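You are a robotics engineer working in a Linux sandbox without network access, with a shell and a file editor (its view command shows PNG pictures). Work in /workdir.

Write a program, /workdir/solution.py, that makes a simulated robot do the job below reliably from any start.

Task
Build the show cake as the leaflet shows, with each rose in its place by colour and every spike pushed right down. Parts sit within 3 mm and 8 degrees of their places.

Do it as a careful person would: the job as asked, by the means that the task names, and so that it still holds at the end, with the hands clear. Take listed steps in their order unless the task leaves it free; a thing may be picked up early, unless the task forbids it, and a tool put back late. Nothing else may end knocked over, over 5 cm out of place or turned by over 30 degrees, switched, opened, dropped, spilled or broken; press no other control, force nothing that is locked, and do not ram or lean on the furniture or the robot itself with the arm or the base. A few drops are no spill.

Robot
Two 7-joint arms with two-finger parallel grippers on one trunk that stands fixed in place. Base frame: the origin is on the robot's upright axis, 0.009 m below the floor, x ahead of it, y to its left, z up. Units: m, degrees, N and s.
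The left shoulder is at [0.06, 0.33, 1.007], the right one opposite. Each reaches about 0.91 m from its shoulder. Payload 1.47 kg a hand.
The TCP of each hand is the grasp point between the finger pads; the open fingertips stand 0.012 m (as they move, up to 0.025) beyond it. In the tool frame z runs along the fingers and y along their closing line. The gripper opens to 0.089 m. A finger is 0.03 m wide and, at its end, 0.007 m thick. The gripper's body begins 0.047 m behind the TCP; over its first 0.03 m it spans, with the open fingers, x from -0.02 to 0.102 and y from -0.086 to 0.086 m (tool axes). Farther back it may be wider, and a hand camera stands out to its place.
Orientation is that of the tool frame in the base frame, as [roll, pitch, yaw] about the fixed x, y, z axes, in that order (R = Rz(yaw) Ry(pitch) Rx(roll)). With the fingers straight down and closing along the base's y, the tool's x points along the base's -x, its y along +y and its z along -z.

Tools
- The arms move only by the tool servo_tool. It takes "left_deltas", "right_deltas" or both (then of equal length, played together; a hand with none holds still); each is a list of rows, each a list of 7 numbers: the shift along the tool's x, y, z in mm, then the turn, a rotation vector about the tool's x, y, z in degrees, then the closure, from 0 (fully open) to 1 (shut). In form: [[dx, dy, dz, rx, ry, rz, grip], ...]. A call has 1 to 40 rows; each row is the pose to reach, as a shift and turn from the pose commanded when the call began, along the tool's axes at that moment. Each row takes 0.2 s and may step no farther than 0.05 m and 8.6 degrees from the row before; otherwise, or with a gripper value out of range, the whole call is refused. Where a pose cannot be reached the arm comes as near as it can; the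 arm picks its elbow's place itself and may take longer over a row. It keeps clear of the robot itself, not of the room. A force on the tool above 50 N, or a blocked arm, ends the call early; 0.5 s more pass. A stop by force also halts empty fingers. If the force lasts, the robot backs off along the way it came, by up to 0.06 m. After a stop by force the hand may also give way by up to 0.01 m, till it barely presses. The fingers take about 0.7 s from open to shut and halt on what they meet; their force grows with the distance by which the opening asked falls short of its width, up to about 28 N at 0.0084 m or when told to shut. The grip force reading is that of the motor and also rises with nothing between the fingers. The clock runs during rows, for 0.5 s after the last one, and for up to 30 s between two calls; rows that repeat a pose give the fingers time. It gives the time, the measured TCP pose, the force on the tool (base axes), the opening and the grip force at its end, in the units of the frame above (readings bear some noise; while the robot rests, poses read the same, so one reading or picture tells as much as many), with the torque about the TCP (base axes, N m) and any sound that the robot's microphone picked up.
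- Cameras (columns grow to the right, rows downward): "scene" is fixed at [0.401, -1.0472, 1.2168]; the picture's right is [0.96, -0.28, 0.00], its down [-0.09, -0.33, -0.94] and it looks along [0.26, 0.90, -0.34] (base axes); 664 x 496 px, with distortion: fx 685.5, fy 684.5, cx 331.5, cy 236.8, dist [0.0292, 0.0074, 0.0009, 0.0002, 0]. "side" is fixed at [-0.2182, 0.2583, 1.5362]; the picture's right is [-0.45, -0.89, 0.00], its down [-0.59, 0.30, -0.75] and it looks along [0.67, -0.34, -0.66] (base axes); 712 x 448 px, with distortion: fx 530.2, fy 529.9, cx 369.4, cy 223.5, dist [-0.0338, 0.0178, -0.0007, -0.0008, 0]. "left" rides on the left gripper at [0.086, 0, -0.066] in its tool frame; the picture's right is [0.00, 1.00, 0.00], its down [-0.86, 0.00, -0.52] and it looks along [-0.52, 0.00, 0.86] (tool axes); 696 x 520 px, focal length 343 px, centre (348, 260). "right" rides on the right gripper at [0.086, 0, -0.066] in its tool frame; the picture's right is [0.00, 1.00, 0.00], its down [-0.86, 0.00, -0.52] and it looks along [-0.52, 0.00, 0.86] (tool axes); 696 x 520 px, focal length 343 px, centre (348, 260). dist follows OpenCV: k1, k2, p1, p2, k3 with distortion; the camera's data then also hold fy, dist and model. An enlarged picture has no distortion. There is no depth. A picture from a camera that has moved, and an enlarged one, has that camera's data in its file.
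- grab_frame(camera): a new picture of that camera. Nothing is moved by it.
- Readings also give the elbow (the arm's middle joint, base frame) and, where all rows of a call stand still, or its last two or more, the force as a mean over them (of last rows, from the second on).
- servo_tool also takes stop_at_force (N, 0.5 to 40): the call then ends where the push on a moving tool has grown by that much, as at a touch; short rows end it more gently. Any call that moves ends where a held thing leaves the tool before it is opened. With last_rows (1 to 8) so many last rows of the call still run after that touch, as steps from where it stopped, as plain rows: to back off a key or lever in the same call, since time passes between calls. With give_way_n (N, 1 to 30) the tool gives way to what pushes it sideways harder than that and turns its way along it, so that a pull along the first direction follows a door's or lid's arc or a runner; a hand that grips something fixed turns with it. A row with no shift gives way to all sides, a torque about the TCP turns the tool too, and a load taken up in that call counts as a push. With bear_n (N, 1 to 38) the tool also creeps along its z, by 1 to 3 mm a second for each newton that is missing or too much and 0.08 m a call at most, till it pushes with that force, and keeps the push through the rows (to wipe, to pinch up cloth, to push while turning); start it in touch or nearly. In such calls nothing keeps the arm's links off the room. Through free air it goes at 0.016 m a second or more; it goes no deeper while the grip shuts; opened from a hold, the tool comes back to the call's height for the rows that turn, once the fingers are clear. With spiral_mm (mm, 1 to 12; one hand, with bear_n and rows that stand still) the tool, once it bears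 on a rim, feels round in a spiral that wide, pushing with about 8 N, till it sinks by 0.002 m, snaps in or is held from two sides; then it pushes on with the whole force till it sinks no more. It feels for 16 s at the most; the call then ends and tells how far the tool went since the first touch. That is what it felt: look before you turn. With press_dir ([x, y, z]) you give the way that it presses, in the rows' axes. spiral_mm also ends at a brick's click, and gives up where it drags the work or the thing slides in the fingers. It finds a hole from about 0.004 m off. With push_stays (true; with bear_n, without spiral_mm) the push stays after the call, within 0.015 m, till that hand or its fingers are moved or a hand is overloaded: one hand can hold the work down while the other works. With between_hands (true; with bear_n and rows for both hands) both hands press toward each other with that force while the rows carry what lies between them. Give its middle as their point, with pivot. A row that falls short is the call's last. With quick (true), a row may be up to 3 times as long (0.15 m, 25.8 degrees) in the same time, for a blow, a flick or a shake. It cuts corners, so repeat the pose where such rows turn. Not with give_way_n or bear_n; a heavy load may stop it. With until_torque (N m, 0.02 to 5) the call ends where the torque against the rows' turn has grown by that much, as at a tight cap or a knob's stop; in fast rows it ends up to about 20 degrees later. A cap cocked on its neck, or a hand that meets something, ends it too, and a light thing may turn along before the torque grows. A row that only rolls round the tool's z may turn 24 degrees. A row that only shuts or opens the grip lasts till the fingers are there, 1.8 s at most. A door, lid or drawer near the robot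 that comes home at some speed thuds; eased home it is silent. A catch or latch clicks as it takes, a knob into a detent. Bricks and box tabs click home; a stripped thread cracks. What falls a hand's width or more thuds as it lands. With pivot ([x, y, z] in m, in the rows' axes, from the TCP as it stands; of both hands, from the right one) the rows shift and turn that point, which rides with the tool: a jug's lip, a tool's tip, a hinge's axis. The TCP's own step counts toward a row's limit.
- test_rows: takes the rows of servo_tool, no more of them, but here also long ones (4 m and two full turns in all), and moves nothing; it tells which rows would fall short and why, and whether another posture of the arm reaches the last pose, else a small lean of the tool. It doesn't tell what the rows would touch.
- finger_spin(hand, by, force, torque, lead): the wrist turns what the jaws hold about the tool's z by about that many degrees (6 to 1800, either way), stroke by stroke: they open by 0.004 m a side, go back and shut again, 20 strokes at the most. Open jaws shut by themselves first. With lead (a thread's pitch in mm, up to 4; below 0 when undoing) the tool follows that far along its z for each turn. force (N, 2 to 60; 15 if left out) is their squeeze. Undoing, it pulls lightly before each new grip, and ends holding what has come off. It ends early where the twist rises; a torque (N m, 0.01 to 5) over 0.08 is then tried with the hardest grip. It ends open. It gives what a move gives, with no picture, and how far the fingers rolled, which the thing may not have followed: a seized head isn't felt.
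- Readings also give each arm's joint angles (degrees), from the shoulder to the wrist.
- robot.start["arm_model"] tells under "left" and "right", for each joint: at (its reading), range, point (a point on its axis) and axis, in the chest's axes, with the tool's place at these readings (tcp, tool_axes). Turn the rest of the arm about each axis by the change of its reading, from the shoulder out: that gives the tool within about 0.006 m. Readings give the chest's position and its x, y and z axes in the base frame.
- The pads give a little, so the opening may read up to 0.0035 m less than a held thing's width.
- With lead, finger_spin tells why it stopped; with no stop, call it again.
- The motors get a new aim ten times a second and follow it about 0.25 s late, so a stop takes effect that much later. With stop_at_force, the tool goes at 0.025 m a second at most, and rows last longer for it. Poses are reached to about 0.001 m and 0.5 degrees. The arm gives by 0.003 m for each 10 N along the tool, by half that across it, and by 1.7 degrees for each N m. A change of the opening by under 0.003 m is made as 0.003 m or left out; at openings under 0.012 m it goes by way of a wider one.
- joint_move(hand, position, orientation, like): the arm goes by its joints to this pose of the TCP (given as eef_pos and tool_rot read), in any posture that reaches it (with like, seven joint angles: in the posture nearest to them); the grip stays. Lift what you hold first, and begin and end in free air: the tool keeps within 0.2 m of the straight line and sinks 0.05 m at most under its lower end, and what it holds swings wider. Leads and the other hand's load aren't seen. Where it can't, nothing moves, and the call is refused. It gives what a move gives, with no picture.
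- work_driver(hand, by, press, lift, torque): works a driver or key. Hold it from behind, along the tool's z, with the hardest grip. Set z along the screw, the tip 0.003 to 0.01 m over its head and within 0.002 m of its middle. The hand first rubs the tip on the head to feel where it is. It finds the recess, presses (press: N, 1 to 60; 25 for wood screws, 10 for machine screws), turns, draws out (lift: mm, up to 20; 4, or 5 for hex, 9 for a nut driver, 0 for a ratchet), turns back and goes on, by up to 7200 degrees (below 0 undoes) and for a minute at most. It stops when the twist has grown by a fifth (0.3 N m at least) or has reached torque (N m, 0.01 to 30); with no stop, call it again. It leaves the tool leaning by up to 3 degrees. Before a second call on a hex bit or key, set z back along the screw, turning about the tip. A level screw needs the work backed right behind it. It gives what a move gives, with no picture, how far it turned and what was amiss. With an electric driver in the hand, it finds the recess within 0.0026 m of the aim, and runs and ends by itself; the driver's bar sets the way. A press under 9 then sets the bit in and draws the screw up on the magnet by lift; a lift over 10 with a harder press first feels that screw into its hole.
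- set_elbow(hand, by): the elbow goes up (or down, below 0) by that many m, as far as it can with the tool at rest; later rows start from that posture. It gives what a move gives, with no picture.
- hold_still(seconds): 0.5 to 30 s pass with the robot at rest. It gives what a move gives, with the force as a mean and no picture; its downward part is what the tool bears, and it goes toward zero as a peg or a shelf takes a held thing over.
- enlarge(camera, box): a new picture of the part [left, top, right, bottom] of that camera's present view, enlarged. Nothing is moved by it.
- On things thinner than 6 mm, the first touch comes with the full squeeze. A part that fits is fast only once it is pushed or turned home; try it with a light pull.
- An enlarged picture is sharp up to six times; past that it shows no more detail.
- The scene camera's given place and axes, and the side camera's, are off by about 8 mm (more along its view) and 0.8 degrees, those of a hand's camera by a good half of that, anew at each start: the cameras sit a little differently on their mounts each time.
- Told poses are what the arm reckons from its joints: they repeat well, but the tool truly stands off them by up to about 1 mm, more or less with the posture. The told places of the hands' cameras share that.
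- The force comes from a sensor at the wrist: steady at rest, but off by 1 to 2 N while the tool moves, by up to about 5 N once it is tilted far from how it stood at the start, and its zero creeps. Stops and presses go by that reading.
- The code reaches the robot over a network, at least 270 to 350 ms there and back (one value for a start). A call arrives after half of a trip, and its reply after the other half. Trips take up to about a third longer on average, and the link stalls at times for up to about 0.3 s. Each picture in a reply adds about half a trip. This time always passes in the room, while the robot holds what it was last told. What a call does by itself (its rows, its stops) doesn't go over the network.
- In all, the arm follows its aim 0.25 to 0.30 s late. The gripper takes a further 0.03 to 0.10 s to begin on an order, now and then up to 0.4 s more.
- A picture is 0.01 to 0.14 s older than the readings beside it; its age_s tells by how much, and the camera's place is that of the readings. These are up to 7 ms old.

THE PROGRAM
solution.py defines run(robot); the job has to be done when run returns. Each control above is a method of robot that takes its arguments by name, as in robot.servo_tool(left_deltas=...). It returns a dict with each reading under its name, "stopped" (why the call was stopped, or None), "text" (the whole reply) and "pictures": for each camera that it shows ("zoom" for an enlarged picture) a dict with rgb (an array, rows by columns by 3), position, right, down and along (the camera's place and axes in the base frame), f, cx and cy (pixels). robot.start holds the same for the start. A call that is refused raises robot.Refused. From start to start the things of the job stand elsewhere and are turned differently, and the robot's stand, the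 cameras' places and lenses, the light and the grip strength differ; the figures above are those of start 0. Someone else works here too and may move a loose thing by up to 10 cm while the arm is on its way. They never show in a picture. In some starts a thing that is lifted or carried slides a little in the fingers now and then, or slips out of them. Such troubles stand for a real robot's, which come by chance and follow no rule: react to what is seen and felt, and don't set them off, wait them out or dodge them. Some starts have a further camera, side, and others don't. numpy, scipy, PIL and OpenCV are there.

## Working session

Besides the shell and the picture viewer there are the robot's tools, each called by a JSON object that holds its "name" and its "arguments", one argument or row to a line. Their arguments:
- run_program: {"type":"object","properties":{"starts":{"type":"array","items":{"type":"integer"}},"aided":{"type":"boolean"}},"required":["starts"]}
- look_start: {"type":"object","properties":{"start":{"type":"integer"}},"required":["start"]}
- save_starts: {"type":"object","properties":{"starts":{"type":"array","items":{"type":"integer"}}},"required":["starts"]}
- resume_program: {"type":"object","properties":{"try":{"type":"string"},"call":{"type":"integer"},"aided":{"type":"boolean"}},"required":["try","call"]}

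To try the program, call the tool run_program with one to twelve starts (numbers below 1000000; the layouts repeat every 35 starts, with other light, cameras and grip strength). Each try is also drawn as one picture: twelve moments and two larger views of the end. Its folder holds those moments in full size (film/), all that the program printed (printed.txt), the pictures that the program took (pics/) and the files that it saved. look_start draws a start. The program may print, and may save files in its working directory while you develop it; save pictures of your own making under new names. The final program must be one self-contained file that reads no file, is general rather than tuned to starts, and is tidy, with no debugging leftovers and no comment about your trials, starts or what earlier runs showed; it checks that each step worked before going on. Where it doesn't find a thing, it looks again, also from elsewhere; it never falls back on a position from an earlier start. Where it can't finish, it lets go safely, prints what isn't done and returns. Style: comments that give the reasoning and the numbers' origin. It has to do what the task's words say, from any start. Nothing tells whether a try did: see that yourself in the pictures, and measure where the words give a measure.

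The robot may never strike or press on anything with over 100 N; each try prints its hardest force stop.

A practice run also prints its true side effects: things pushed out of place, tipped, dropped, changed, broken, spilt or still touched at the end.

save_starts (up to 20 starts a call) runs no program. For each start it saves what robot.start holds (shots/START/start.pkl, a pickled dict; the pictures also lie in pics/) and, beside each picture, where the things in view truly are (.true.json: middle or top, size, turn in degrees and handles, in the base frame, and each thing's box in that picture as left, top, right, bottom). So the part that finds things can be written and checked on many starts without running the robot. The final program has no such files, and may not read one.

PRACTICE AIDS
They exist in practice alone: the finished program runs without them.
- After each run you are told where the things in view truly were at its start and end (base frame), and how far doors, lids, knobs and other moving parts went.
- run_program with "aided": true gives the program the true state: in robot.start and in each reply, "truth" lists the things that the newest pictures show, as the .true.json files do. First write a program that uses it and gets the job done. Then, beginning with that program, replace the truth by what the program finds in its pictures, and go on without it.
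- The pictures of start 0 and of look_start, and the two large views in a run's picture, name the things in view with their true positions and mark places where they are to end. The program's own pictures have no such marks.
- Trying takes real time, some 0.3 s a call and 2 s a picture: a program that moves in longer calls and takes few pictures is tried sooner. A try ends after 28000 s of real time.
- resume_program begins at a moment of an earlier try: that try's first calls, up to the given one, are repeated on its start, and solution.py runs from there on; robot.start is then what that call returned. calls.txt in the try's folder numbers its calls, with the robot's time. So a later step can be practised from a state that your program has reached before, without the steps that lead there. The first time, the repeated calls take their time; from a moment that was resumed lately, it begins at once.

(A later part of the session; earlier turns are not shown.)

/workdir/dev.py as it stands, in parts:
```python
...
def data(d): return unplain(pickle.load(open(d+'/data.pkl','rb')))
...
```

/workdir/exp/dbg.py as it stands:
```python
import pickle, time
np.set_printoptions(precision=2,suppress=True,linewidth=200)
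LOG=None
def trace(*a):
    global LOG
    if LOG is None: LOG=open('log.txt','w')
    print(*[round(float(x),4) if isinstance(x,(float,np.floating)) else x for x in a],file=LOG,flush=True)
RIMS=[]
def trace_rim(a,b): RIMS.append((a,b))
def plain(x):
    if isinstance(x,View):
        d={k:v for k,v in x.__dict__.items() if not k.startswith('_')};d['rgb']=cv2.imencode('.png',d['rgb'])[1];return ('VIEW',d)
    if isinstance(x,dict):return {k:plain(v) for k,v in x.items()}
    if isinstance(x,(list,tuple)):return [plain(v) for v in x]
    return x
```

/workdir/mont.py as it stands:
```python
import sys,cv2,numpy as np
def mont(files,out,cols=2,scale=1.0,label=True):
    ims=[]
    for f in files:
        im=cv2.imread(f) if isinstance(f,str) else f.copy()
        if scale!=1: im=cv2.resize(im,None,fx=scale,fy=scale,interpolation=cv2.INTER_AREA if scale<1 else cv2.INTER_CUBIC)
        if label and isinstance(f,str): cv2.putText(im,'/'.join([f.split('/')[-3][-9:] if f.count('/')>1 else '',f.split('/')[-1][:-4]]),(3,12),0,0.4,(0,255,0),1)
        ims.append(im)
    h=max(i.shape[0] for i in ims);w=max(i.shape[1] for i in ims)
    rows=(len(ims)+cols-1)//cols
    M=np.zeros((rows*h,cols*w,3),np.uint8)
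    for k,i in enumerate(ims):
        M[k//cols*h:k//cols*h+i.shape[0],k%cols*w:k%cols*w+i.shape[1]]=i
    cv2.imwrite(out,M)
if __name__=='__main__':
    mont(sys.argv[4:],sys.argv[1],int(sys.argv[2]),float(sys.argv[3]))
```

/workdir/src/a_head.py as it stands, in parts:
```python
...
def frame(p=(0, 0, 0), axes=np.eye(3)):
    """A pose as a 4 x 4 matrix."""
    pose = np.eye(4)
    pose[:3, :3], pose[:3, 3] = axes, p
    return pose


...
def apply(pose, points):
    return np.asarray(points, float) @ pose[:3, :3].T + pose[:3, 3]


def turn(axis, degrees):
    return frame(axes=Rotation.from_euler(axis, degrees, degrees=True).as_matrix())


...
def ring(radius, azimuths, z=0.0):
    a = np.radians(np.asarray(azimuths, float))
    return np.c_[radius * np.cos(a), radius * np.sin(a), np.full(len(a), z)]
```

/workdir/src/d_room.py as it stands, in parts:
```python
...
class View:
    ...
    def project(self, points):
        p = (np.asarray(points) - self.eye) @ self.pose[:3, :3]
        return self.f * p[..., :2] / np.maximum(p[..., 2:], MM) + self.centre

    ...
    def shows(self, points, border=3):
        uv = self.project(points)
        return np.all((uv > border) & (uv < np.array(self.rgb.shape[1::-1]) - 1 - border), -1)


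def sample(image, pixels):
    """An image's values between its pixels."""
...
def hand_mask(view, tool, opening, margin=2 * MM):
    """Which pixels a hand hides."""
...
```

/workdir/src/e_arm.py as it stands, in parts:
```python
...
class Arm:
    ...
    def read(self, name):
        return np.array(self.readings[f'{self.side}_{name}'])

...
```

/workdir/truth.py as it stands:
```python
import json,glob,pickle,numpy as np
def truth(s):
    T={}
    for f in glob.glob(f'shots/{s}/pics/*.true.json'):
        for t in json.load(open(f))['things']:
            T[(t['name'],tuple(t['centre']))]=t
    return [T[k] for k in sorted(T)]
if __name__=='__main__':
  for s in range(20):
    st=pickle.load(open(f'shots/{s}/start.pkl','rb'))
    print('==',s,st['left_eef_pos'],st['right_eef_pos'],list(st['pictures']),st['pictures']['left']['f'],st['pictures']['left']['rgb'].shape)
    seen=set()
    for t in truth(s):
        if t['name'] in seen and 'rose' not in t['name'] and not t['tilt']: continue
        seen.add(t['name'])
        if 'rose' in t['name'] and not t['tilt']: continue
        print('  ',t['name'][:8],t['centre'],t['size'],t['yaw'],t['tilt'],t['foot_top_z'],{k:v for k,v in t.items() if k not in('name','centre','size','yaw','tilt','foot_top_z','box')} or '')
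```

{"name": "run_program", "arguments": {
  "starts": [1,2,3,4,6,8,9,11,13,17,18,19]
}}

```text
start 1: the program ran to its end; ended at 82 s after 55 calls; force stops 0; side effects: none; picture: runs/008_start1/film.png
truly, at the start (base frame, m): large cake tier middle [0.567, 0.112, 0.777], turned -87.0 degrees; cake pillar middle [0.539, 0.476, 0.788], turned -57.0 degrees; cake pillar middle [0.564, 0.437, 0.788], turned -57.0 degrees; cake pillar middle [0.59, 0.397, 0.788], turned -57.0 degrees; cake pillar middle [0.615, 0.358, 0.788], turned -57.0 degrees; pink rose middle [0.591, -0.165, 0.768], turned -82.0 degrees; red rose middle [0.457, -0.136, 0.756], turned -164.0 degrees; yellow rose middle [0.536, -0.317, 0.756], turned 77.0 degrees; red rose middle [0.647, -0.185, 0.768], turned 128.0 degrees; pink rose middle [0.639, -0.13, 0.768], turned -162.0 degrees; small cake tier middle [0.401, 0.42, 0.78], turned 96.0 degrees; cake candle middle [0.685, -0.081, 0.79], turned -82.0 degrees; cake candle middle [0.692, -0.128, 0.79], turned -82.0 degrees; cake candle middle [0.698, -0.174, 0.79], turned -82.0 degrees; cake candle middle [0.704, -0.22, 0.79], turned -82.0 degrees; heart topper middle [0.514, 0.515, 0.783], turned -57.0 degrees
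truly, at the end (base frame, m): large cake tier middle [0.567, 0.112, 0.777], turned -87.0 degrees; cake pillar middle [0.539, 0.476, 0.788], turned -57.0 degrees; cake pillar middle [0.564, 0.437, 0.788], turned -57.0 degrees; cake pillar middle [0.59, 0.397, 0.788], turned -57.0 degrees; cake pillar middle [0.615, 0.358, 0.788], turned -57.0 degrees; pink rose middle [0.591, -0.165, 0.768], turned -82.0 degrees; red rose middle [0.457, -0.136, 0.756], turned -164.0 degrees; yellow rose middle [0.536, -0.317, 0.756], turned 77.0 degrees; red rose middle [0.647, -0.185, 0.768], turned 128.0 degrees; pink rose middle [0.639, -0.13, 0.768], turned -162.0 degrees; small cake tier middle [0.401, 0.42, 0.78], turned 96.0 degrees; cake candle middle [0.685, -0.081, 0.79], turned -82.0 degrees; cake candle middle [0.692, -0.128, 0.79], turned -82.0 degrees; cake candle middle [0.698, -0.174, 0.79], turned -82.0 degrees; cake candle middle [0.704, -0.22, 0.79], turned -82.0 degrees; heart topper middle [0.514, 0.515, 0.783], turned -57.0 degrees
2 [71, 72] 0.27 81.9

start 2: the program ran to its end; ended at 86 s after 55 calls; force stops 0; side effects: none; picture: runs/008_start2/film.png
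truly, at the start (base frame, m): large cake tier middle [0.582, -0.184, 0.777], turned -88.0 degrees; cake pillar middle [0.665, 0.189, 0.788], turned -70.0 degrees; cake pillar middle [0.682, 0.143, 0.788], turned -70.0 degrees; cake pillar middle [0.698, 0.098, 0.788], turned -70.0 degrees; cake pillar middle [0.714, 0.053, 0.788], turned -70.0 degrees; pink rose middle [0.387, -0.495, 0.767], turned -75.0 degrees; red rose middle [0.317, -0.43, 0.745], turned 161.0 degrees; yellow rose middle [0.402, -0.551, 0.767], turned 65.0 degrees; red rose middle [0.645, -0.473, 0.745], turned 38.0 degrees; pink rose middle [0.432, -0.453, 0.767], turned -155.0 degrees; small cake tier middle [0.5, 0.159, 0.779], turned 81.0 degrees; cake candle middle [0.474, -0.397, 0.789], turned -75.0 degrees; cake candle middle [0.486, -0.444, 0.789], turned -75.0 degrees; cake candle middle [0.498, -0.491, 0.789], turned -75.0 degrees; cake candle middle [0.51, -0.537, 0.789], turned -75.0 degrees; heart topper middle [0.649, 0.234, 0.783], turned -70.0 degrees
truly, at the end (base frame, m): large cake tier middle [0.582, -0.184, 0.777], turned -88.0 degrees; cake pillar middle [0.665, 0.189, 0.788], turned -70.0 degrees; cake pillar middle [0.682, 0.143, 0.788], turned -70.0 degrees; cake pillar middle [0.698, 0.098, 0.788], turned -70.0 degrees; cake pillar middle [0.714, 0.053, 0.788], turned -70.0 degrees; pink rose middle [0.387, -0.495, 0.767], turned -75.0 degrees; red rose middle [0.317, -0.43, 0.745], turned 161.0 degrees; yellow rose middle [0.402, -0.551, 0.767], turned 65.0 degrees; red rose middle [0.645, -0.473, 0.745], turned 38.0 degrees; pink rose middle [0.432, -0.453, 0.767], turned -155.0 degrees; small cake tier middle [0.5, 0.159, 0.779], turned 81.0 degrees;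 cake candle middle [0.474, -0.397, 0.789], turned -75.0 degrees; cake candle middle [0.486, -0.444, 0.789], turned -75.0 degrees; cake candle middle [0.498, -0.491, 0.789], turned -75.0 degrees; cake candle middle [0.51, -0.537, 0.789], turned -75.0 degrees; heart topper middle [0.649, 0.234, 0.783], turned -70.0 degrees
4 [69, 71] 0.35 85.1

start 3: the program crashed; ended at 96 s after 58 calls; force stops 0; side effects: none; picture: runs/008_start3/film.png
truly, at the start (base frame, m): large cake tier middle [0.559, -0.109, 0.782], turned -100.0 degrees; cake pillar middle [0.68, 0.288, 0.794], turned -94.0 degrees; cake pillar middle [0.676, 0.235, 0.794], turned -94.0 degrees; cake pillar middle [0.672, 0.182, 0.794], turned -94.0 degrees; cake pillar middle [0.669, 0.129, 0.794], turned -94.0 degrees; pink rose middle [0.374, -0.381, 0.758], turned -75.0 degrees; red rose middle [0.399, -0.365, 0.751], turned -81.0 degrees; yellow rose middle [0.484, -0.557, 0.758], turned 101.0 degrees; red rose middle [0.539, -0.465, 0.771], turned 109.0 degrees; pink rose middle [0.55, -0.402, 0.771], turned 179.0 degrees; small cake tier middle [0.5, 0.19, 0.785], turned 42.0 degrees; cake candle middle [0.618, -0.367, 0.796], turned -101.0 degrees; cake candle middle [0.608, -0.419, 0.796], turned -101.0 degrees; cake candle middle [0.598, -0.471, 0.796], turned -101.0 degrees; cake candle middle [0.588, -0.523, 0.796], turned -101.0 degrees; heart topper middle [0.683, 0.34, 0.789], turned -94.0 degrees
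truly, at the end (base frame, m): large cake tier middle [0.559, -0.109, 0.782], turned -100.0 degrees; cake pillar middle [0.68, 0.288, 0.794], turned -94.0 degrees; cake pillar middle [0.676, 0.235, 0.794], turned -94.0 degrees; cake pillar middle [0.672, 0.182, 0.794], turned -94.0 degrees; cake pillar middle [0.669, 0.129, 0.794], turned -94.0 degrees; pink rose middle [0.374, -0.381, 0.758], turned -75.0 degrees; red rose middle [0.399, -0.365, 0.751], turned -81.0 degrees; yellow rose middle [0.484, -0.557, 0.758], turned 101.0 degrees; red rose middle [0.539, -0.465, 0.771], turned 109.0 degrees; pink rose middle [0.55, -0.402, 0.771], turned 179.0 degrees; small cake tier middle [0.5, 0.19, 0.785], turned 42.0 degrees; cake candle middle [0.618, -0.367, 0.796], turned -101.0 degrees; cake candle middle [0.608, -0.419, 0.796], turned -101.0 degrees; cake candle middle [0.598, -0.471, 0.796], turned -101.0 degrees; cake candle middle [0.588, -0.523, 0.796], turned -101.0 degrees; heart topper middle [0.683, 0.34, 0.789], turned -94.0 degrees
Traceback (most recent call last):
  File "solution.py", line 723, in run
    a.other.park(); S.append(sight_large_tier(a,pose,s)[0])
                             ~~~~~~~~~~~~~~~~^^^^^^^^^^
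  File "solution.py", line 666, in sight_large_tier
    raise Setback(f'the {arm.side} camera does not see the large tier well enough')
<run_path>.Setback: the left camera does not see the large tier well enough

start 4: the program ran to its end; ended at 88 s after 55 calls; force stops 0; side effects: none; picture: runs/008_start4/film.png
truly, at the start (base frame, m): large cake tier middle [0.532, 0.005, 0.779], turned 11.0 degrees; cake pillar middle [0.696, 0.383, 0.791], turned -74.0 degrees; cake pillar middle [0.71, 0.335, 0.791], turned -74.0 degrees; cake pillar middle [0.724, 0.287, 0.791], turned -74.0 degrees; cake pillar middle [0.738, 0.239, 0.791], turned -74.0 degrees; pink rose middle [0.435, -0.34, 0.756], turned -59.0 degrees; red rose middle [0.429, -0.268, 0.756], turned 114.0 degrees; yellow rose middle [0.528, -0.466, 0.756], turned -120.0 degrees; red rose middle [0.601, -0.523, 0.75], turned -155.0 degrees; pink rose middle [0.563, -0.265, 0.769], turned -166.0 degrees; small cake tier middle [0.5, 0.331, 0.782], turned -9.0 degrees; cake candle middle [0.615, -0.216, 0.792], turned -86.0 degrees; cake candle middle [0.619, -0.266, 0.792], turned -86.0 degrees; cake candle middle [0.623, -0.315, 0.792], turned -86.0 degrees; cake candle middle [0.627, -0.365, 0.792], turned -86.0 degrees; heart topper middle [0.682, 0.431, 0.786], turned -74.0 degrees
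truly, at the end (base frame, m): large cake tier middle [0.532, 0.005, 0.779], turned 11.0 degrees; cake pillar middle [0.696, 0.383, 0.791], turned -74.0 degrees; cake pillar middle [0.71, 0.335, 0.791], turned -74.0 degrees; cake pillar middle [0.724, 0.287, 0.791], turned -74.0 degrees; cake pillar middle [0.738, 0.239, 0.791], turned -74.0 degrees; pink rose middle [0.435, -0.34, 0.756], turned -59.0 degrees; red rose middle [0.429, -0.268, 0.756], turned 114.0 degrees; yellow rose middle [0.528, -0.466, 0.756], turned -120.0 degrees; red rose middle [0.601, -0.523, 0.75], turned -155.0 degrees; pink rose middle [0.563, -0.265, 0.769], turned -166.0 degrees; small cake tier middle [0.5, 0.331, 0.782], turned -9.0 degrees; cake candle middle [0.615, -0.216, 0.792], turned -86.0 degrees; cake candle middle [0.619, -0.266, 0.792], turned -86.0 degrees; cake candle middle [0.623, -0.315, 0.792], turned -86.0 degrees; cake candle middle [0.627, -0.365, 0.792], turned -86.0 degrees; heart topper middle [0.682, 0.431, 0.786], turned -74.0 degrees
3 [67, 72] 0.2 87.1

start 6: the program ran to its end; ended at 81 s after 55 calls; force stops 0; side effects: none; picture: runs/008_start6/film.png
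truly, at the start (base frame, m): large cake tier middle [0.514, -0.063, 0.765], turned -77.0 degrees; cake pillar middle [0.633, 0.319, 0.777], turned -46.0 degrees; cake pillar middle [0.668, 0.283, 0.777], turned -46.0 degrees; cake pillar middle [0.703, 0.247, 0.777], turned -46.0 degrees; cake pillar middle [0.738, 0.211, 0.777], turned -46.0 degrees; pink rose middle [0.633, -0.334, 0.755], turned -106.0 degrees; red rose middle [0.601, -0.262, 0.742], turned 55.0 degrees; yellow rose middle [0.48, -0.407, 0.742], turned -52.0 degrees; red rose middle [0.679, -0.379, 0.755], turned 104.0 degrees; pink rose middle [0.714, -0.244, 0.755], turned -88.0 degrees; small cake tier middle [0.412, 0.335, 0.768], turned 139.0 degrees; cake candle middle [0.761, -0.292, 0.778], turned -106.0 degrees; cake candle middle [0.748, -0.341, 0.778], turned -106.0 degrees; cake candle middle [0.734, -0.389, 0.778], turned -106.0 degrees; cake candle middle [0.72, -0.437, 0.778], turned -106.0 degrees; heart topper middle [0.599, 0.355, 0.771], turned -46.0 degrees
truly, at the end (base frame, m): large cake tier middle [0.514, -0.063, 0.765], turned -77.0 degrees; cake pillar middle [0.633, 0.319, 0.777], turned -46.0 degrees; cake pillar middle [0.668, 0.283, 0.777], turned -46.0 degrees; cake pillar middle [0.703, 0.247, 0.777], turned -46.0 degrees; cake pillar middle [0.738, 0.211, 0.777], turned -46.0 degrees; pink rose middle [0.633, -0.334, 0.755], turned -106.0 degrees; red rose middle [0.601, -0.262, 0.742], turned 55.0 degrees; yellow rose middle [0.48, -0.407, 0.742], turned -52.0 degrees; red rose middle [0.679, -0.379, 0.755], turned 104.0 degrees; pink rose middle [0.714, -0.244, 0.755], turned -88.0 degrees; small cake tier middle [0.412, 0.335, 0.768], turned 139.0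 degrees; cake candle middle [0.761, -0.292, 0.778], turned -106.0 degrees; cake candle middle [0.748, -0.341, 0.778], turned -106.0 degrees; cake candle middle [0.734, -0.389, 0.778], turned -106.0 degrees; cake candle middle [0.72, -0.437, 0.778], turned -106.0 degrees; heart topper middle [0.599, 0.355, 0.771], turned -46.0 degrees
3 [71, 71] 0.56 80.3

start 8: the program ran to its end; ended at 83 s after 55 calls; force stops 0; side effects: none; picture: runs/008_start8/film.png
truly, at the start (base frame, m): large cake tier middle [0.581, -0.031, 0.779], turned -67.0 degrees; cake pillar middle [0.528, 0.336, 0.79], turned -93.0 degrees; cake pillar middle [0.525, 0.287, 0.79], turned -93.0 degrees; cake pillar middle [0.523, 0.238, 0.79], turned -93.0 degrees; cake pillar middle [0.52, 0.189, 0.79], turned -93.0 degrees; pink rose middle [0.56, -0.325, 0.769], turned -75.0 degrees; red rose middle [0.545, -0.268, 0.769], turned -5.0 degrees; yellow rose middle [0.628, -0.444, 0.757], turned 102.0 degrees; red rose middle [0.671, -0.443, 0.747], turned -79.0 degrees; pink rose middle [0.719, -0.265, 0.757], turned -2.0 degrees; small cake tier middle [0.371, 0.26, 0.782], turned -75.0 degrees; cake candle middle [0.647, -0.226, 0.792], turned -75.0 degrees; cake candle middle [0.66, -0.273, 0.792], turned -75.0 degrees; cake candle middle [0.672, -0.32, 0.792], turned -75.0 degrees; cake candle middle [0.685, -0.368, 0.792], turned -75.0 degrees; heart topper middle [0.531, 0.385, 0.785], turned -93.0 degrees
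truly, at the end (base frame, m): large cake tier middle [0.581, -0.031, 0.779], turned -67.0 degrees; cake pillar middle [0.528, 0.336, 0.79], turned -93.0 degrees; cake pillar middle [0.525, 0.287, 0.79], turned -93.0 degrees; cake pillar middle [0.523, 0.238, 0.79], turned -93.0 degrees; cake pillar middle [0.52, 0.189, 0.79], turned -93.0 degrees; pink rose middle [0.56, -0.325, 0.769], turned -75.0 degrees; red rose middle [0.545, -0.268, 0.769], turned -5.0 degrees; yellow rose middle [0.628, -0.444, 0.757], turned 102.0 degrees; red rose middle [0.671, -0.443, 0.747], turned -79.0 degrees; pink rose middle [0.719, -0.265, 0.757], turned -2.0 degrees; small cake tier middle [0.371, 0.26, 0.782], turned -75.0 degrees; cake candle middle [0.647, -0.226, 0.792], turned -75.0 degrees; cake candle middle [0.66, -0.273, 0.792], turned -75.0 degrees; cake candle middle [0.672, -0.32, 0.792], turned -75.0 degrees; cake candle middle [0.685, -0.368, 0.792], turned -75.0 degrees; heart topper middle [0.531, 0.385, 0.785], turned -93.0 degrees
5 [72, 66] 0.2 82.2

start 9: the program ran to its end; ended at 80 s after 55 calls; force stops 0; side effects: none; picture: runs/008_start9/film.png
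truly, at the start (base frame, m): large cake tier middle [0.579, 0.021, 0.778], turned -85.0 degrees; cake pillar middle [0.661, 0.403, 0.79], turned -98.0 degrees; cake pillar middle [0.653, 0.351, 0.79], turned -98.0 degrees; cake pillar middle [0.646, 0.3, 0.79], turned -98.0 degrees; cake pillar middle [0.638, 0.248, 0.79], turned -98.0 degrees; pink rose middle [0.443, -0.299, 0.744], turned 66.0 degrees; red rose middle [0.391, -0.133, 0.754], turned -8.0 degrees; yellow rose middle [0.504, -0.517, 0.744], turned -170.0 degrees; red rose middle [0.557, -0.328, 0.768], turned 119.0 degrees; pink rose middle [0.559, -0.265, 0.768], turned -171.0 degrees; small cake tier middle [0.446, 0.322, 0.781], turned -134.0 degrees; cake candle middle [0.618, -0.22, 0.792], turned -91.0 degrees; cake candle middle [0.617, -0.272, 0.792], turned -91.0 degrees; cake candle middle [0.616, -0.324, 0.792], turned -91.0 degrees; cake candle middle [0.615, -0.376, 0.792], turned -91.0 degrees; heart topper middle [0.668, 0.455, 0.785], turned -98.0 degrees
truly, at the end (base frame, m): large cake tier middle [0.579, 0.021, 0.778], turned -85.0 degrees; cake pillar middle [0.661, 0.403, 0.79], turned -98.0 degrees; cake pillar middle [0.653, 0.351, 0.79], turned -98.0 degrees; cake pillar middle [0.646, 0.3, 0.79], turned -98.0 degrees; cake pillar middle [0.638, 0.248, 0.79], turned -98.0 degrees; pink rose middle [0.443, -0.299, 0.744], turned 66.0 degrees; red rose middle [0.391, -0.133, 0.754], turned -8.0 degrees; yellow rose middle [0.504, -0.517, 0.744], turned -170.0 degrees; red rose middle [0.557, -0.328, 0.768], turned 119.0 degrees; pink rose middle [0.559, -0.265, 0.768], turned -171.0 degrees; small cake tier middle [0.446, 0.322, 0.781], turned -134.0 degrees; cake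 candle middle [0.618, -0.22, 0.792], turned -91.0 degrees; cake candle middle [0.617, -0.272, 0.792], turned -91.0 degrees; cake candle middle [0.616, -0.324, 0.792], turned -91.0 degrees; cake candle middle [0.615, -0.376, 0.792], turned -91.0 degrees; heart topper middle [0.668, 0.455, 0.785], turned -98.0 degrees
2 [66, 66] 0.22 79.8

start 11: the program ran to its end; ended at 94 s after 55 calls; force stops 0; side effects: none; picture: runs/008_start11/film.png
truly, at the start (base frame, m): large cake tier middle [0.567, 0.048, 0.778], turned -79.0 degrees; cake pillar middle [0.7, 0.422, 0.789], turned -60.0 degrees; cake pillar middle [0.725, 0.38, 0.789], turned -60.0 degrees; cake pillar middle [0.749, 0.338, 0.789], turned -60.0 degrees; cake pillar middle [0.774, 0.296, 0.789], turned -60.0 degrees; pink rose middle [0.469, -0.262, 0.746], turned 154.0 degrees; red rose middle [0.389, -0.181, 0.756], turned 102.0 degrees; yellow rose middle [0.448, -0.371, 0.756], turned 172.0 degrees; red rose middle [0.639, -0.357, 0.756], turned 108.0 degrees; pink rose middle [0.615, -0.209, 0.769], turned -168.0 degrees; small cake tier middle [0.494, 0.414, 0.781], turned 35.0 degrees; cake candle middle [0.668, -0.163, 0.791], turned -88.0 degrees; cake candle middle [0.669, -0.212, 0.791], turned -88.0 degrees; cake candle middle [0.671, -0.261, 0.791], turned -88.0 degrees; cake candle middle [0.673, -0.309, 0.791], turned -88.0 degrees; heart topper middle [0.676, 0.464, 0.784], turned -60.0 degrees
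truly, at the end (base frame, m): large cake tier middle [0.567, 0.048, 0.778], turned -79.0 degrees; cake pillar middle [0.7, 0.422, 0.789], turned -60.0 degrees; cake pillar middle [0.725, 0.38, 0.789], turned -60.0 degrees; cake pillar middle [0.749, 0.338, 0.789], turned -60.0 degrees; cake pillar middle [0.774, 0.296, 0.789], turned -60.0 degrees; pink rose middle [0.469, -0.262, 0.746], turned 154.0 degrees; red rose middle [0.389, -0.181, 0.756], turned 102.0 degrees; yellow rose middle [0.448, -0.371, 0.756], turned 172.0 degrees; red rose middle [0.639, -0.357, 0.756], turned 108.0 degrees; pink rose middle [0.615, -0.209, 0.769], turned -168.0 degrees; small cake tier middle [0.494, 0.414, 0.781], turned 35.0 degrees; cake candle middle [0.668, -0.163, 0.791], turned -88.0 degrees; cake candle middle [0.669, -0.212, 0.791], turned -88.0 degrees; cake candle middle [0.671, -0.261, 0.791], turned -88.0 degrees; cake candle middle [0.673, -0.309, 0.791], turned -88.0 degrees; heart topper middle [0.676, 0.464, 0.784], turned -60.0 degrees
4 [70, 71] 0.21 93.8

start 13: the program ran to its end; ended at 84 s after 55 calls; force stops 0; side effects: none; picture: runs/008_start13/film.png
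truly, at the start (base frame, m): large cake tier middle [0.498, -0.061, 0.769], turned -98.0 degrees; cake pillar middle [0.6, 0.322, 0.781], turned -83.0 degrees; cake pillar middle [0.607, 0.269, 0.781], turned -83.0 degrees; cake pillar middle [0.614, 0.217, 0.781], turned -83.0 degrees; cake pillar middle [0.62, 0.164, 0.781], turned -83.0 degrees; pink rose middle [0.432, -0.336, 0.758], turned -121.0 degrees; red rose middle [0.529, -0.259, 0.758], turned 100.0 degrees; yellow rose middle [0.399, -0.39, 0.758], turned 19.0 degrees; red rose middle [0.466, -0.394, 0.758], turned 89.0 degrees; pink rose middle [0.572, -0.427, 0.744], turned -146.0 degrees; small cake tier middle [0.409, 0.244, 0.771], turned -75.0 degrees; cake candle middle [0.575, -0.33, 0.783], turned -121.0 degrees; cake candle middle [0.547, -0.375, 0.783], turned -121.0 degrees; cake candle middle [0.52, -0.42, 0.783], turned -121.0 degrees; cake candle middle [0.492, -0.466, 0.783], turned -121.0 degrees; heart topper middle [0.593, 0.375, 0.776], turned -83.0 degrees
truly, at the end (base frame, m): large cake tier middle [0.498, -0.061, 0.769], turned -98.0 degrees; cake pillar middle [0.6, 0.322, 0.781], turned -83.0 degrees; cake pillar middle [0.607, 0.269, 0.781], turned -83.0 degrees; cake pillar middle [0.614, 0.217, 0.781], turned -83.0 degrees; cake pillar middle [0.62, 0.164, 0.781], turned -83.0 degrees; pink rose middle [0.432, -0.336, 0.758], turned -121.0 degrees; red rose middle [0.529, -0.259, 0.758], turned 100.0 degrees; yellow rose middle [0.399, -0.39, 0.758], turned 19.0 degrees; red rose middle [0.466, -0.394, 0.758], turned 89.0 degrees; pink rose middle [0.572, -0.427, 0.744], turned -146.0 degrees; small cake tier middle [0.409, 0.244, 0.771], turned -75.0 degrees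; cake candle middle [0.575, -0.33, 0.783], turned -121.0 degrees; cake candle middle [0.547, -0.375, 0.783], turned -121.0 degrees; cake candle middle [0.52, -0.42, 0.783], turned -121.0 degrees; cake candle middle [0.492, -0.466, 0.783], turned -121.0 degrees; heart topper middle [0.593, 0.375, 0.776], turned -83.0 degrees
2 [64, 67] 0.48 83.2

start 17: the program ran to its end; ended at 87 s after 56 calls; force stops 0; side effects: none; picture: runs/008_start17/film.png
truly, at the start (base frame, m): large cake tier middle [0.503, -0.262, 0.765], turned -104.0 degrees; cake pillar middle [0.654, 0.08, 0.777], turned -97.0 degrees; cake pillar middle [0.648, 0.03, 0.777], turned -97.0 degrees; cake pillar middle [0.641, -0.021, 0.777], turned -97.0 degrees; cake pillar middle [0.635, -0.072, 0.777], turned -97.0 degrees; pink rose middle [0.268, -0.587, 0.732], turned -36.0 degrees; red rose middle [0.317, -0.402, 0.731], turned 71.0 degrees; yellow rose middle [0.275, -0.633, 0.731], turned -124.0 degrees; red rose middle [0.455, -0.612, 0.755], turned 130.0 degrees; pink rose middle [0.444, -0.552, 0.755], turned -160.0 degrees; small cake tier middle [0.458, 0.06, 0.768], turned 100.0 degrees; cake candle middle [0.492, -0.496, 0.778], turned -80.0 degrees; cake candle middle [0.501, -0.547, 0.778], turned -80.0 degrees; cake candle middle [0.51, -0.597, 0.778], turned -80.0 degrees; cake candle middle [0.519, -0.648, 0.778], turned -80.0 degrees; heart topper middle [0.66, 0.131, 0.772], turned -97.0 degrees
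truly, at the end (base frame, m): large cake tier middle [0.503, -0.262, 0.765], turned -104.0 degrees; cake pillar middle [0.654, 0.08, 0.777], turned -97.0 degrees; cake pillar middle [0.648, 0.03, 0.777], turned -97.0 degrees; cake pillar middle [0.641, -0.021, 0.777], turned -97.0 degrees; cake pillar middle [0.635, -0.072, 0.777], turned -97.0 degrees; pink rose middle [0.268, -0.587, 0.732], turned -36.0 degrees; red rose middle [0.317, -0.402, 0.731], turned 71.0 degrees; yellow rose middle [0.275, -0.633, 0.731], turned -124.0 degrees; red rose middle [0.455, -0.612, 0.755], turned 130.0 degrees; pink rose middle [0.444, -0.552, 0.755], turned -160.0 degrees; small cake tier middle [0.458, 0.06, 0.768], turned 100.0 degrees; cake candle middle [0.492, -0.496, 0.778], turned -80.0 degrees; cake candle middle [0.501, -0.547, 0.778], turned -80.0 degrees; cake candle middle [0.51, -0.597, 0.778], turned -80.0 degrees; cake candle middle [0.519, -0.648, 0.778], turned -80.0 degrees; heart topper middle [0.66, 0.131, 0.772], turned -97.0 degrees
3 [70, 71] 0.23 86.7

start 18: the program ran to its end; ended at 87 s after 55 calls; force stops 0; side effects: none; picture: runs/008_start18/film.png
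truly, at the start (base frame, m): large cake tier middle [0.53, -0.047, 0.765], turned -161.0 degrees; cake pillar middle [0.675, 0.345, 0.776], turned -49.0 degrees; cake pillar middle [0.706, 0.31, 0.776], turned -49.0 degrees; cake pillar middle [0.737, 0.274, 0.776], turned -49.0 degrees; cake pillar middle [0.768, 0.239, 0.776], turned -49.0 degrees; pink rose middle [0.489, -0.333, 0.744], turned 148.0 degrees; red rose middle [0.503, -0.266, 0.744], turned 156.0 degrees; yellow rose middle [0.54, -0.427, 0.744], turned 94.0 degrees; red rose middle [0.749, -0.336, 0.756], turned 158.0 degrees; pink rose middle [0.714, -0.291, 0.756], turned -132.0 degrees; small cake tier middle [0.499, 0.27, 0.768], turned 109.0 degrees; cake candle middle [0.729, -0.225, 0.778], turned -52.0 degrees; cake candle middle [0.758, -0.262, 0.778], turned -52.0 degrees; cake candle middle [0.788, -0.299, 0.778], turned -52.0 degrees; cake candle middle [0.817, -0.336, 0.778], turned -52.0 degrees; heart topper middle [0.644, 0.381, 0.771], turned -49.0 degrees
truly, at the end (base frame, m): large cake tier middle [0.53, -0.047, 0.765], turned -161.0 degrees; cake pillar middle [0.675, 0.345, 0.776], turned -49.0 degrees; cake pillar middle [0.706, 0.31, 0.776], turned -49.0 degrees; cake pillar middle [0.737, 0.274, 0.776], turned -49.0 degrees; cake pillar middle [0.768, 0.239, 0.776], turned -49.0 degrees; pink rose middle [0.489, -0.333, 0.744], turned 148.0 degrees; red rose middle [0.503, -0.266, 0.744], turned 156.0 degrees; yellow rose middle [0.54, -0.427, 0.744], turned 94.0 degrees; red rose middle [0.749, -0.336, 0.756], turned 158.0 degrees; pink rose middle [0.714, -0.291, 0.756], turned -132.0 degrees; small cake tier middle [0.499, 0.27, 0.768], turned 109.0 degrees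; cake candle middle [0.729, -0.225, 0.778], turned -52.0 degrees; cake candle middle [0.758, -0.262, 0.778], turned -52.0 degrees; cake candle middle [0.788, -0.299, 0.778], turned -52.0 degrees; cake candle middle [0.817, -0.336, 0.778], turned -52.0 degrees; heart topper middle [0.644, 0.381, 0.771], turned -49.0 degrees
2 [72, 72] 0.31 85.9

start 19: the program ran to its end; ended at 93 s after 57 calls; force stops 0; side effects: none; picture: runs/008_start19/film.png
truly, at the start (base frame, m): large cake tier middle [0.439, -0.182, 0.765], turned -96.0 degrees; cake pillar middle [0.679, 0.111, 0.776], turned -80.0 degrees; cake pillar middle [0.687, 0.064, 0.776], turned -80.0 degrees; cake pillar middle [0.695, 0.016, 0.776], turned -80.0 degrees; cake pillar middle [0.703, -0.032, 0.776], turned -80.0 degrees; pink rose middle [0.395, -0.509, 0.755], turned -93.0 degrees; red rose middle [0.283, -0.401, 0.733], turned 36.0 degrees; yellow rose middle [0.253, -0.529, 0.737], turned 167.0 degrees; red rose middle [0.442, -0.726, 0.737], turned -1.0 degrees; pink rose middle [0.45, -0.483, 0.755], turned -173.0 degrees; small cake tier middle [0.444, 0.078, 0.767], turned -138.0 degrees; cake candle middle [0.507, -0.442, 0.777], turned -93.0 degrees; cake candle middle [0.504, -0.491, 0.777], turned -93.0 degrees; cake candle middle [0.502, -0.539, 0.777], turned -93.0 degrees; cake candle middle [0.499, -0.587, 0.777], turned -93.0 degrees; heart topper middle [0.67, 0.159, 0.771], turned -80.0 degrees
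truly, at the end (base frame, m): large cake tier middle [0.439, -0.182, 0.765], turned -96.0 degrees; cake pillar middle [0.679, 0.111, 0.776], turned -80.0 degrees; cake pillar middle [0.687, 0.064, 0.776], turned -80.0 degrees; cake pillar middle [0.695, 0.016, 0.776], turned -80.0 degrees; cake pillar middle [0.703, -0.032, 0.776], turned -80.0 degrees; pink rose middle [0.395, -0.509, 0.755], turned -93.0 degrees; red rose middle [0.283, -0.401, 0.733], turned 36.0 degrees; yellow rose middle [0.253, -0.529, 0.737], turned 167.0 degrees; red rose middle [0.442, -0.726, 0.737], turned -1.0 degrees; pink rose middle [0.45, -0.483, 0.755], turned -173.0 degrees; small cake tier middle [0.444, 0.078, 0.767], turned -138.0 degrees; cake candle middle [0.507, -0.442, 0.777], turned -93.0 degrees; cake candle middle [0.504, -0.491, 0.777], turned -93.0 degrees; cake candle middle [0.502, -0.539, 0.777], turned -93.0 degrees; cake candle middle [0.499, -0.587, 0.777], turned -93.0 degrees; heart topper middle [0.67, 0.159, 0.771], turned -80.0 degrees
4 [71, 72] 0.27 92.0
```

```bash
cd /workdir; grep -h found runs/008_start3/log.txt; python3 mont.py v/a.png 5 0.45 $(ls runs/008_start3/pics/*zoom.png | head -10); grep -h calibration runs/008_*/log.txt | cut -c1-170
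```

```text
found [(array([  0.56,  -0.11,   0.73, -99.95]), np.float64(1.0685810878530495)), (array([  0.56,  -0.11,   0.73, -99.98]), np.float64(1.0599191237141772)), None, (array([   0.56,   -0.11,    0.73, -100.05]), np.float64(1.0583215666143109)), None, None, None, None, None, (array([  0.56,  -0.12,   0.73, -99.28]), np.float64(1.0845129972780725))]
calibration 0.9319 0.2701 [ -4.42   1.1    1.9    0.03  -0.05   0.91 567.49 110.84 735.87 -87.45] [ -2.51   1.37 -10.32   0.31  -0.5    0.52 566.87 111.35 737.14 -87.3 ]
calibration 0.9752 0.2109 [  3.39  -0.54  -2.64  -0.25   0.17   0.1  567.11  47.86 736.11 -79.31] [ -6.01   1.52  -1.86   0.33   0.23   0.14 567.46  47.4  735.8  -79.37]
calibration 1.0616 0.4753 [  1.82   5.71  -9.44  -0.15   0.21   0.27 497.59 -61.06 722.58 -98.49] [  2.71  -1.23   3.12   0.03  -0.08   0.26 497.44 -61.29 723.39 -98.57]
calibration 1.0253 0.2287 [   0.4     1.04    0.2    -0.11    0.36   -0.01  503.53 -261.71  720.7  -103.38] [  -5.46    5.46   -9.8    -0.18   -0.23   -0.03  503.43 -262.
calibration 0.9407 0.3092 [   0.1     1.47   -0.61   -0.16    0.18    0.4   530.33  -46.85  724.82 -161.38] [  -0.19   -2.85  -10.09   -0.47   -0.04   -0.09  530.02  -47.
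calibration 0.9669 0.2731 [   1.07    3.35   -1.95    0.34   -0.26   -0.2   438.42 -182.42  724.01  -96.2 ] [   0.04   -1.31   -3.72    0.23   -0.46    0.79  439.05 -182.
calibration 0.9658 0.3473 [  -2.67    3.54    0.74   -0.01   -0.32   -0.01  582.55 -183.89  734.68  -88.61] [   0.89   -3.04    4.36    0.07    0.41   -0.22  582.62 -183.
calibration 1.0014 0.1999 [ -6.28  -4.36   2.61  -0.05   0.04  -0.41 532.     5.11 735.14  11.56] [ -2.7   -0.88  -4.28   0.43   0.18   0.17 531.35   4.69 735.64  11.35]
calibration 1.0088 0.5595 [  2.35   4.88 -13.41   0.38  -0.11  -0.38 513.24 -62.62 721.48 -76.97] [ -0.02   5.51   1.2    0.26  -0.1    1.48 513.31 -63.   720.64 -78.78]
calibration 0.9776 0.2004 [ -4.99  -0.55  -3.64  -0.03  -0.06   0.66 581.07 -31.65 736.71 -67.07] [ -2.81   2.33   7.66  -0.03  -0.14   0.25 580.87 -30.83 735.75 -67.01]
calibration 1.0445 0.2154 [  4.63   1.16  -1.99   0.1   -0.39   0.27 578.29  21.56 732.58 -85.14] [ -4.2   -0.28  12.24  -0.27   0.3    0.08 578.51  21.33 732.62 -85.07]
```

View /workdir/v/a.png

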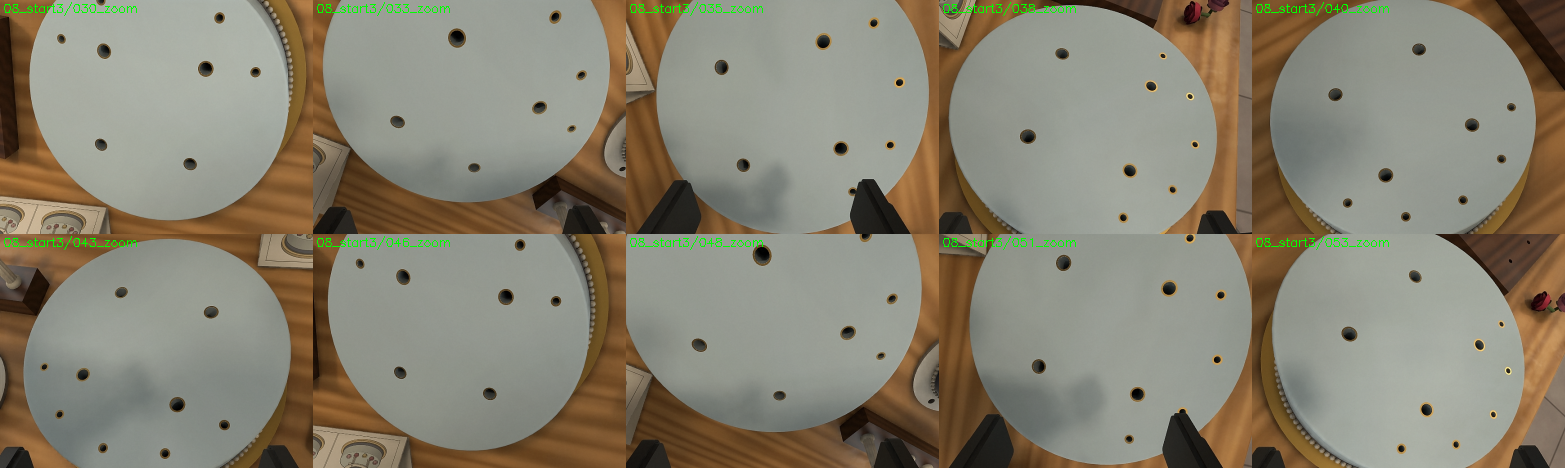

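```bash
cd /workdir && cat > /tmp/t.py <<'E'
from dev import *
from truth import truth
def col(v,P):
    P=np.atleast_2d(P);ok=v.shows(P)&(sample(hand_mask(v,v.tool,v.opening),v.project(P))==0)
    if not ok.any(): return None
    c=np.log(np.median(sample(cv2.GaussianBlur(v.rgb,(0,0),1),v.project(P[ok])),0)+8);return np.array([c[0]-c[1],c[2]-c[1],c[1]])
def st(L):
    L=np.array([x for x in L if x is not None]);return '%5.2f %5.2f %4.1f(%.2f)'%(*np.median(L,0),np.ptp(L[:,0]-L[:,1])/2) if len(L) else '-'*21
print('cols: icing cal | icing survey | pillar | table | block | ')
for n in (1,2,4,6,8,9,11,13,17,18,19):
    D=data(f'runs/008_start{n}');T=truth(n);s=D['s'];tb=D['pose'][2,3]
    ic=apply(D['pose'],ring(.04,range(0,360,20),.087*s))
    pl=[[*t['centre'][:2],tb+.085*s] for t in T if 'pillar' in t['name']]
    wood=apply(D['pose'],ring(.17,range(0,360,10)))
    cd=[t for t in T if 'candle' in t['name']];m=np.mean([t['centre'] for t in cd],0)
    bl=apply(frame([*m[:2],tb])@turn('z',cd[0]['yaw']),[[x,-.09,.033] for x in np.linspace(-.07,.07,15)])
    for side in('left','right'):
        S=[v for v in D['survey'] if v.side==side]
        print('%2d'%n,side[0],'|'.join([st([col(v,ic) for v in D['cal'][side]]),st([col(v,ic) for v in S]),st([col(v,pl) for v in S]),st([col(v,wood) for v in S[:2]]),st([col(v,bl) for v in S])]))
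E
python3 -c "exec(open('/tmp/t.py').read())"
```

```text
cols: icing cal | icing survey | pillar | table | block | 
 1 l  0.01  0.09  5.2(0.02)|-0.06  0.01  5.2(0.00)| 0.06 -0.12  5.2(0.01)| 0.17 -0.70  4.7(0.02)| 0.40 -0.22  4.0(0.00)
 1 r -0.01  0.09  5.1(0.01)|-0.05  0.02  5.2(0.00)| 0.07 -0.09  4.9(0.00)| 0.16 -0.57  4.7(0.02)| 0.38 -0.20  4.1(0.04)
 2 l -0.07 -0.02  5.3(0.03)|-0.04 -0.02  5.2(0.00)| 0.07 -0.12  5.0(0.02)|---------------------|---------------------
 2 r -0.14 -0.00  5.2(0.04)|-0.09  0.09  5.2(0.01)| 0.04 -0.05  5.1(0.00)| 0.16 -0.81  4.6(0.02)| 0.33 -0.14  3.9(0.18)
 4 l -0.14  0.02  5.1(0.01)|-0.03  0.08  5.1(0.00)| 0.08 -0.05  5.2(0.01)|---------------------| 0.30 -0.22  4.1(0.00)
 4 r -0.13  0.01  5.4(0.01)|-0.08 -0.03  5.5(0.01)| 0.07 -0.15  5.4(0.00)| 0.28 -0.72  5.0(0.01)| 0.33 -0.29  4.5(0.15)
 6 l -0.04  0.07  5.1(0.02)| 0.00  0.08  5.1(0.00)| 0.13 -0.01  5.0(0.04)|---------------------| 0.33 -0.16  4.0(0.00)
 6 r -0.04  0.06  5.1(0.02)|-0.10 -0.01  5.2(0.00)| 0.09 -0.13  5.1(0.05)| 0.23 -0.19  4.6(0.00)| 0.32 -0.32  3.9(0.07)
 8 l -0.15 -0.08  5.1(0.01)|-0.04  0.01  5.0(0.00)| 0.07 -0.09  5.0(0.01)| 0.26 -0.22  4.3(0.00)| 0.40 -0.11  3.6(0.00)
 8 r -0.12 -0.09  5.1(0.01)|-0.05  0.06  5.2(0.01)| 0.05 -0.04  5.1(0.00)| 0.28 -0.18  4.6(0.00)| 0.37 -0.17  3.8(0.10)
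 9 l -0.12  0.07  5.0(0.01)|-0.17  0.10  5.1(0.00)|-0.04 -0.02  5.0(0.01)| 0.16 -0.32  4.2(0.00)| 0.26 -0.16  3.9(0.00)
 9 r -0.09  0.02  5.0(0.01)|-0.09  0.09  5.1(0.01)| 0.04 -0.04  4.8(0.00)| 0.24 -0.35  4.5(0.01)| 0.32 -0.23  4.1(0.12)
11 l -0.02 -0.03  5.2(0.02)| 0.05  0.02  5.2(0.01)| 0.16 -0.08  5.2(0.03)| 0.38 -0.30  4.6(0.00)| 0.41 -0.21  4.2(0.03)
11 r -0.07 -0.02  5.2(0.01)| 0.01  0.03  5.3(0.00)| 0.18 -0.11  5.1(0.00)| 0.40 -0.34  4.6(0.01)| 0.46 -0.32  4.2(0.07)
13 l -0.09 -0.06  5.2(0.00)|-0.03 -0.03  5.2(0.00)| 0.08 -0.13  5.1(0.01)|---------------------| 0.41 -0.24  4.0(0.00)
13 r -0.09 -0.04  5.1(0.01)| 0.00  0.09  5.1(0.00)| 0.14 -0.07  5.0(0.00)| 0.27 -0.59  4.7(0.05)| 0.44 -0.23  4.1(0.15)
17 l -0.13  0.05  5.2(0.02)|-0.11 -0.02  5.2(0.00)| 0.01 -0.11  5.1(0.00)|---------------------|---------------------
17 r -0.08  0.00  5.1(0.01)| 0.07  0.00  5.2(0.01)| 0.18 -0.10  5.1(0.01)| 0.39 -0.46  4.5(0.00)| 0.43 -0.25  3.8(0.12)
18 l -0.07 -0.02  4.9(0.01)| 0.02  0.07  4.9(0.00)| 0.14 -0.04  5.0(0.02)|---------------------| 0.36 -0.06  3.9(0.00)
18 r -0.06 -0.02  5.0(0.02)|-0.01  0.04  5.1(0.00)| 0.12 -0.11  5.1(0.00)| 0.45 -0.25  4.6(0.05)| 0.41 -0.26  3.9(0.10)
19 l -0.09  0.09  4.9(0.01)|-0.09  0.06  4.9(0.00)| 0.06 -0.06  4.9(0.00)|---------------------|---------------------
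19 r -0.06  0.09  4.9(0.01)|-0.02  0.08  5.0(0.00)| 0.10 -0.05  5.0(0.03)| 0.36 -0.26  4.4(0.00)| 0.33 -0.29  3.9(0.03)
```

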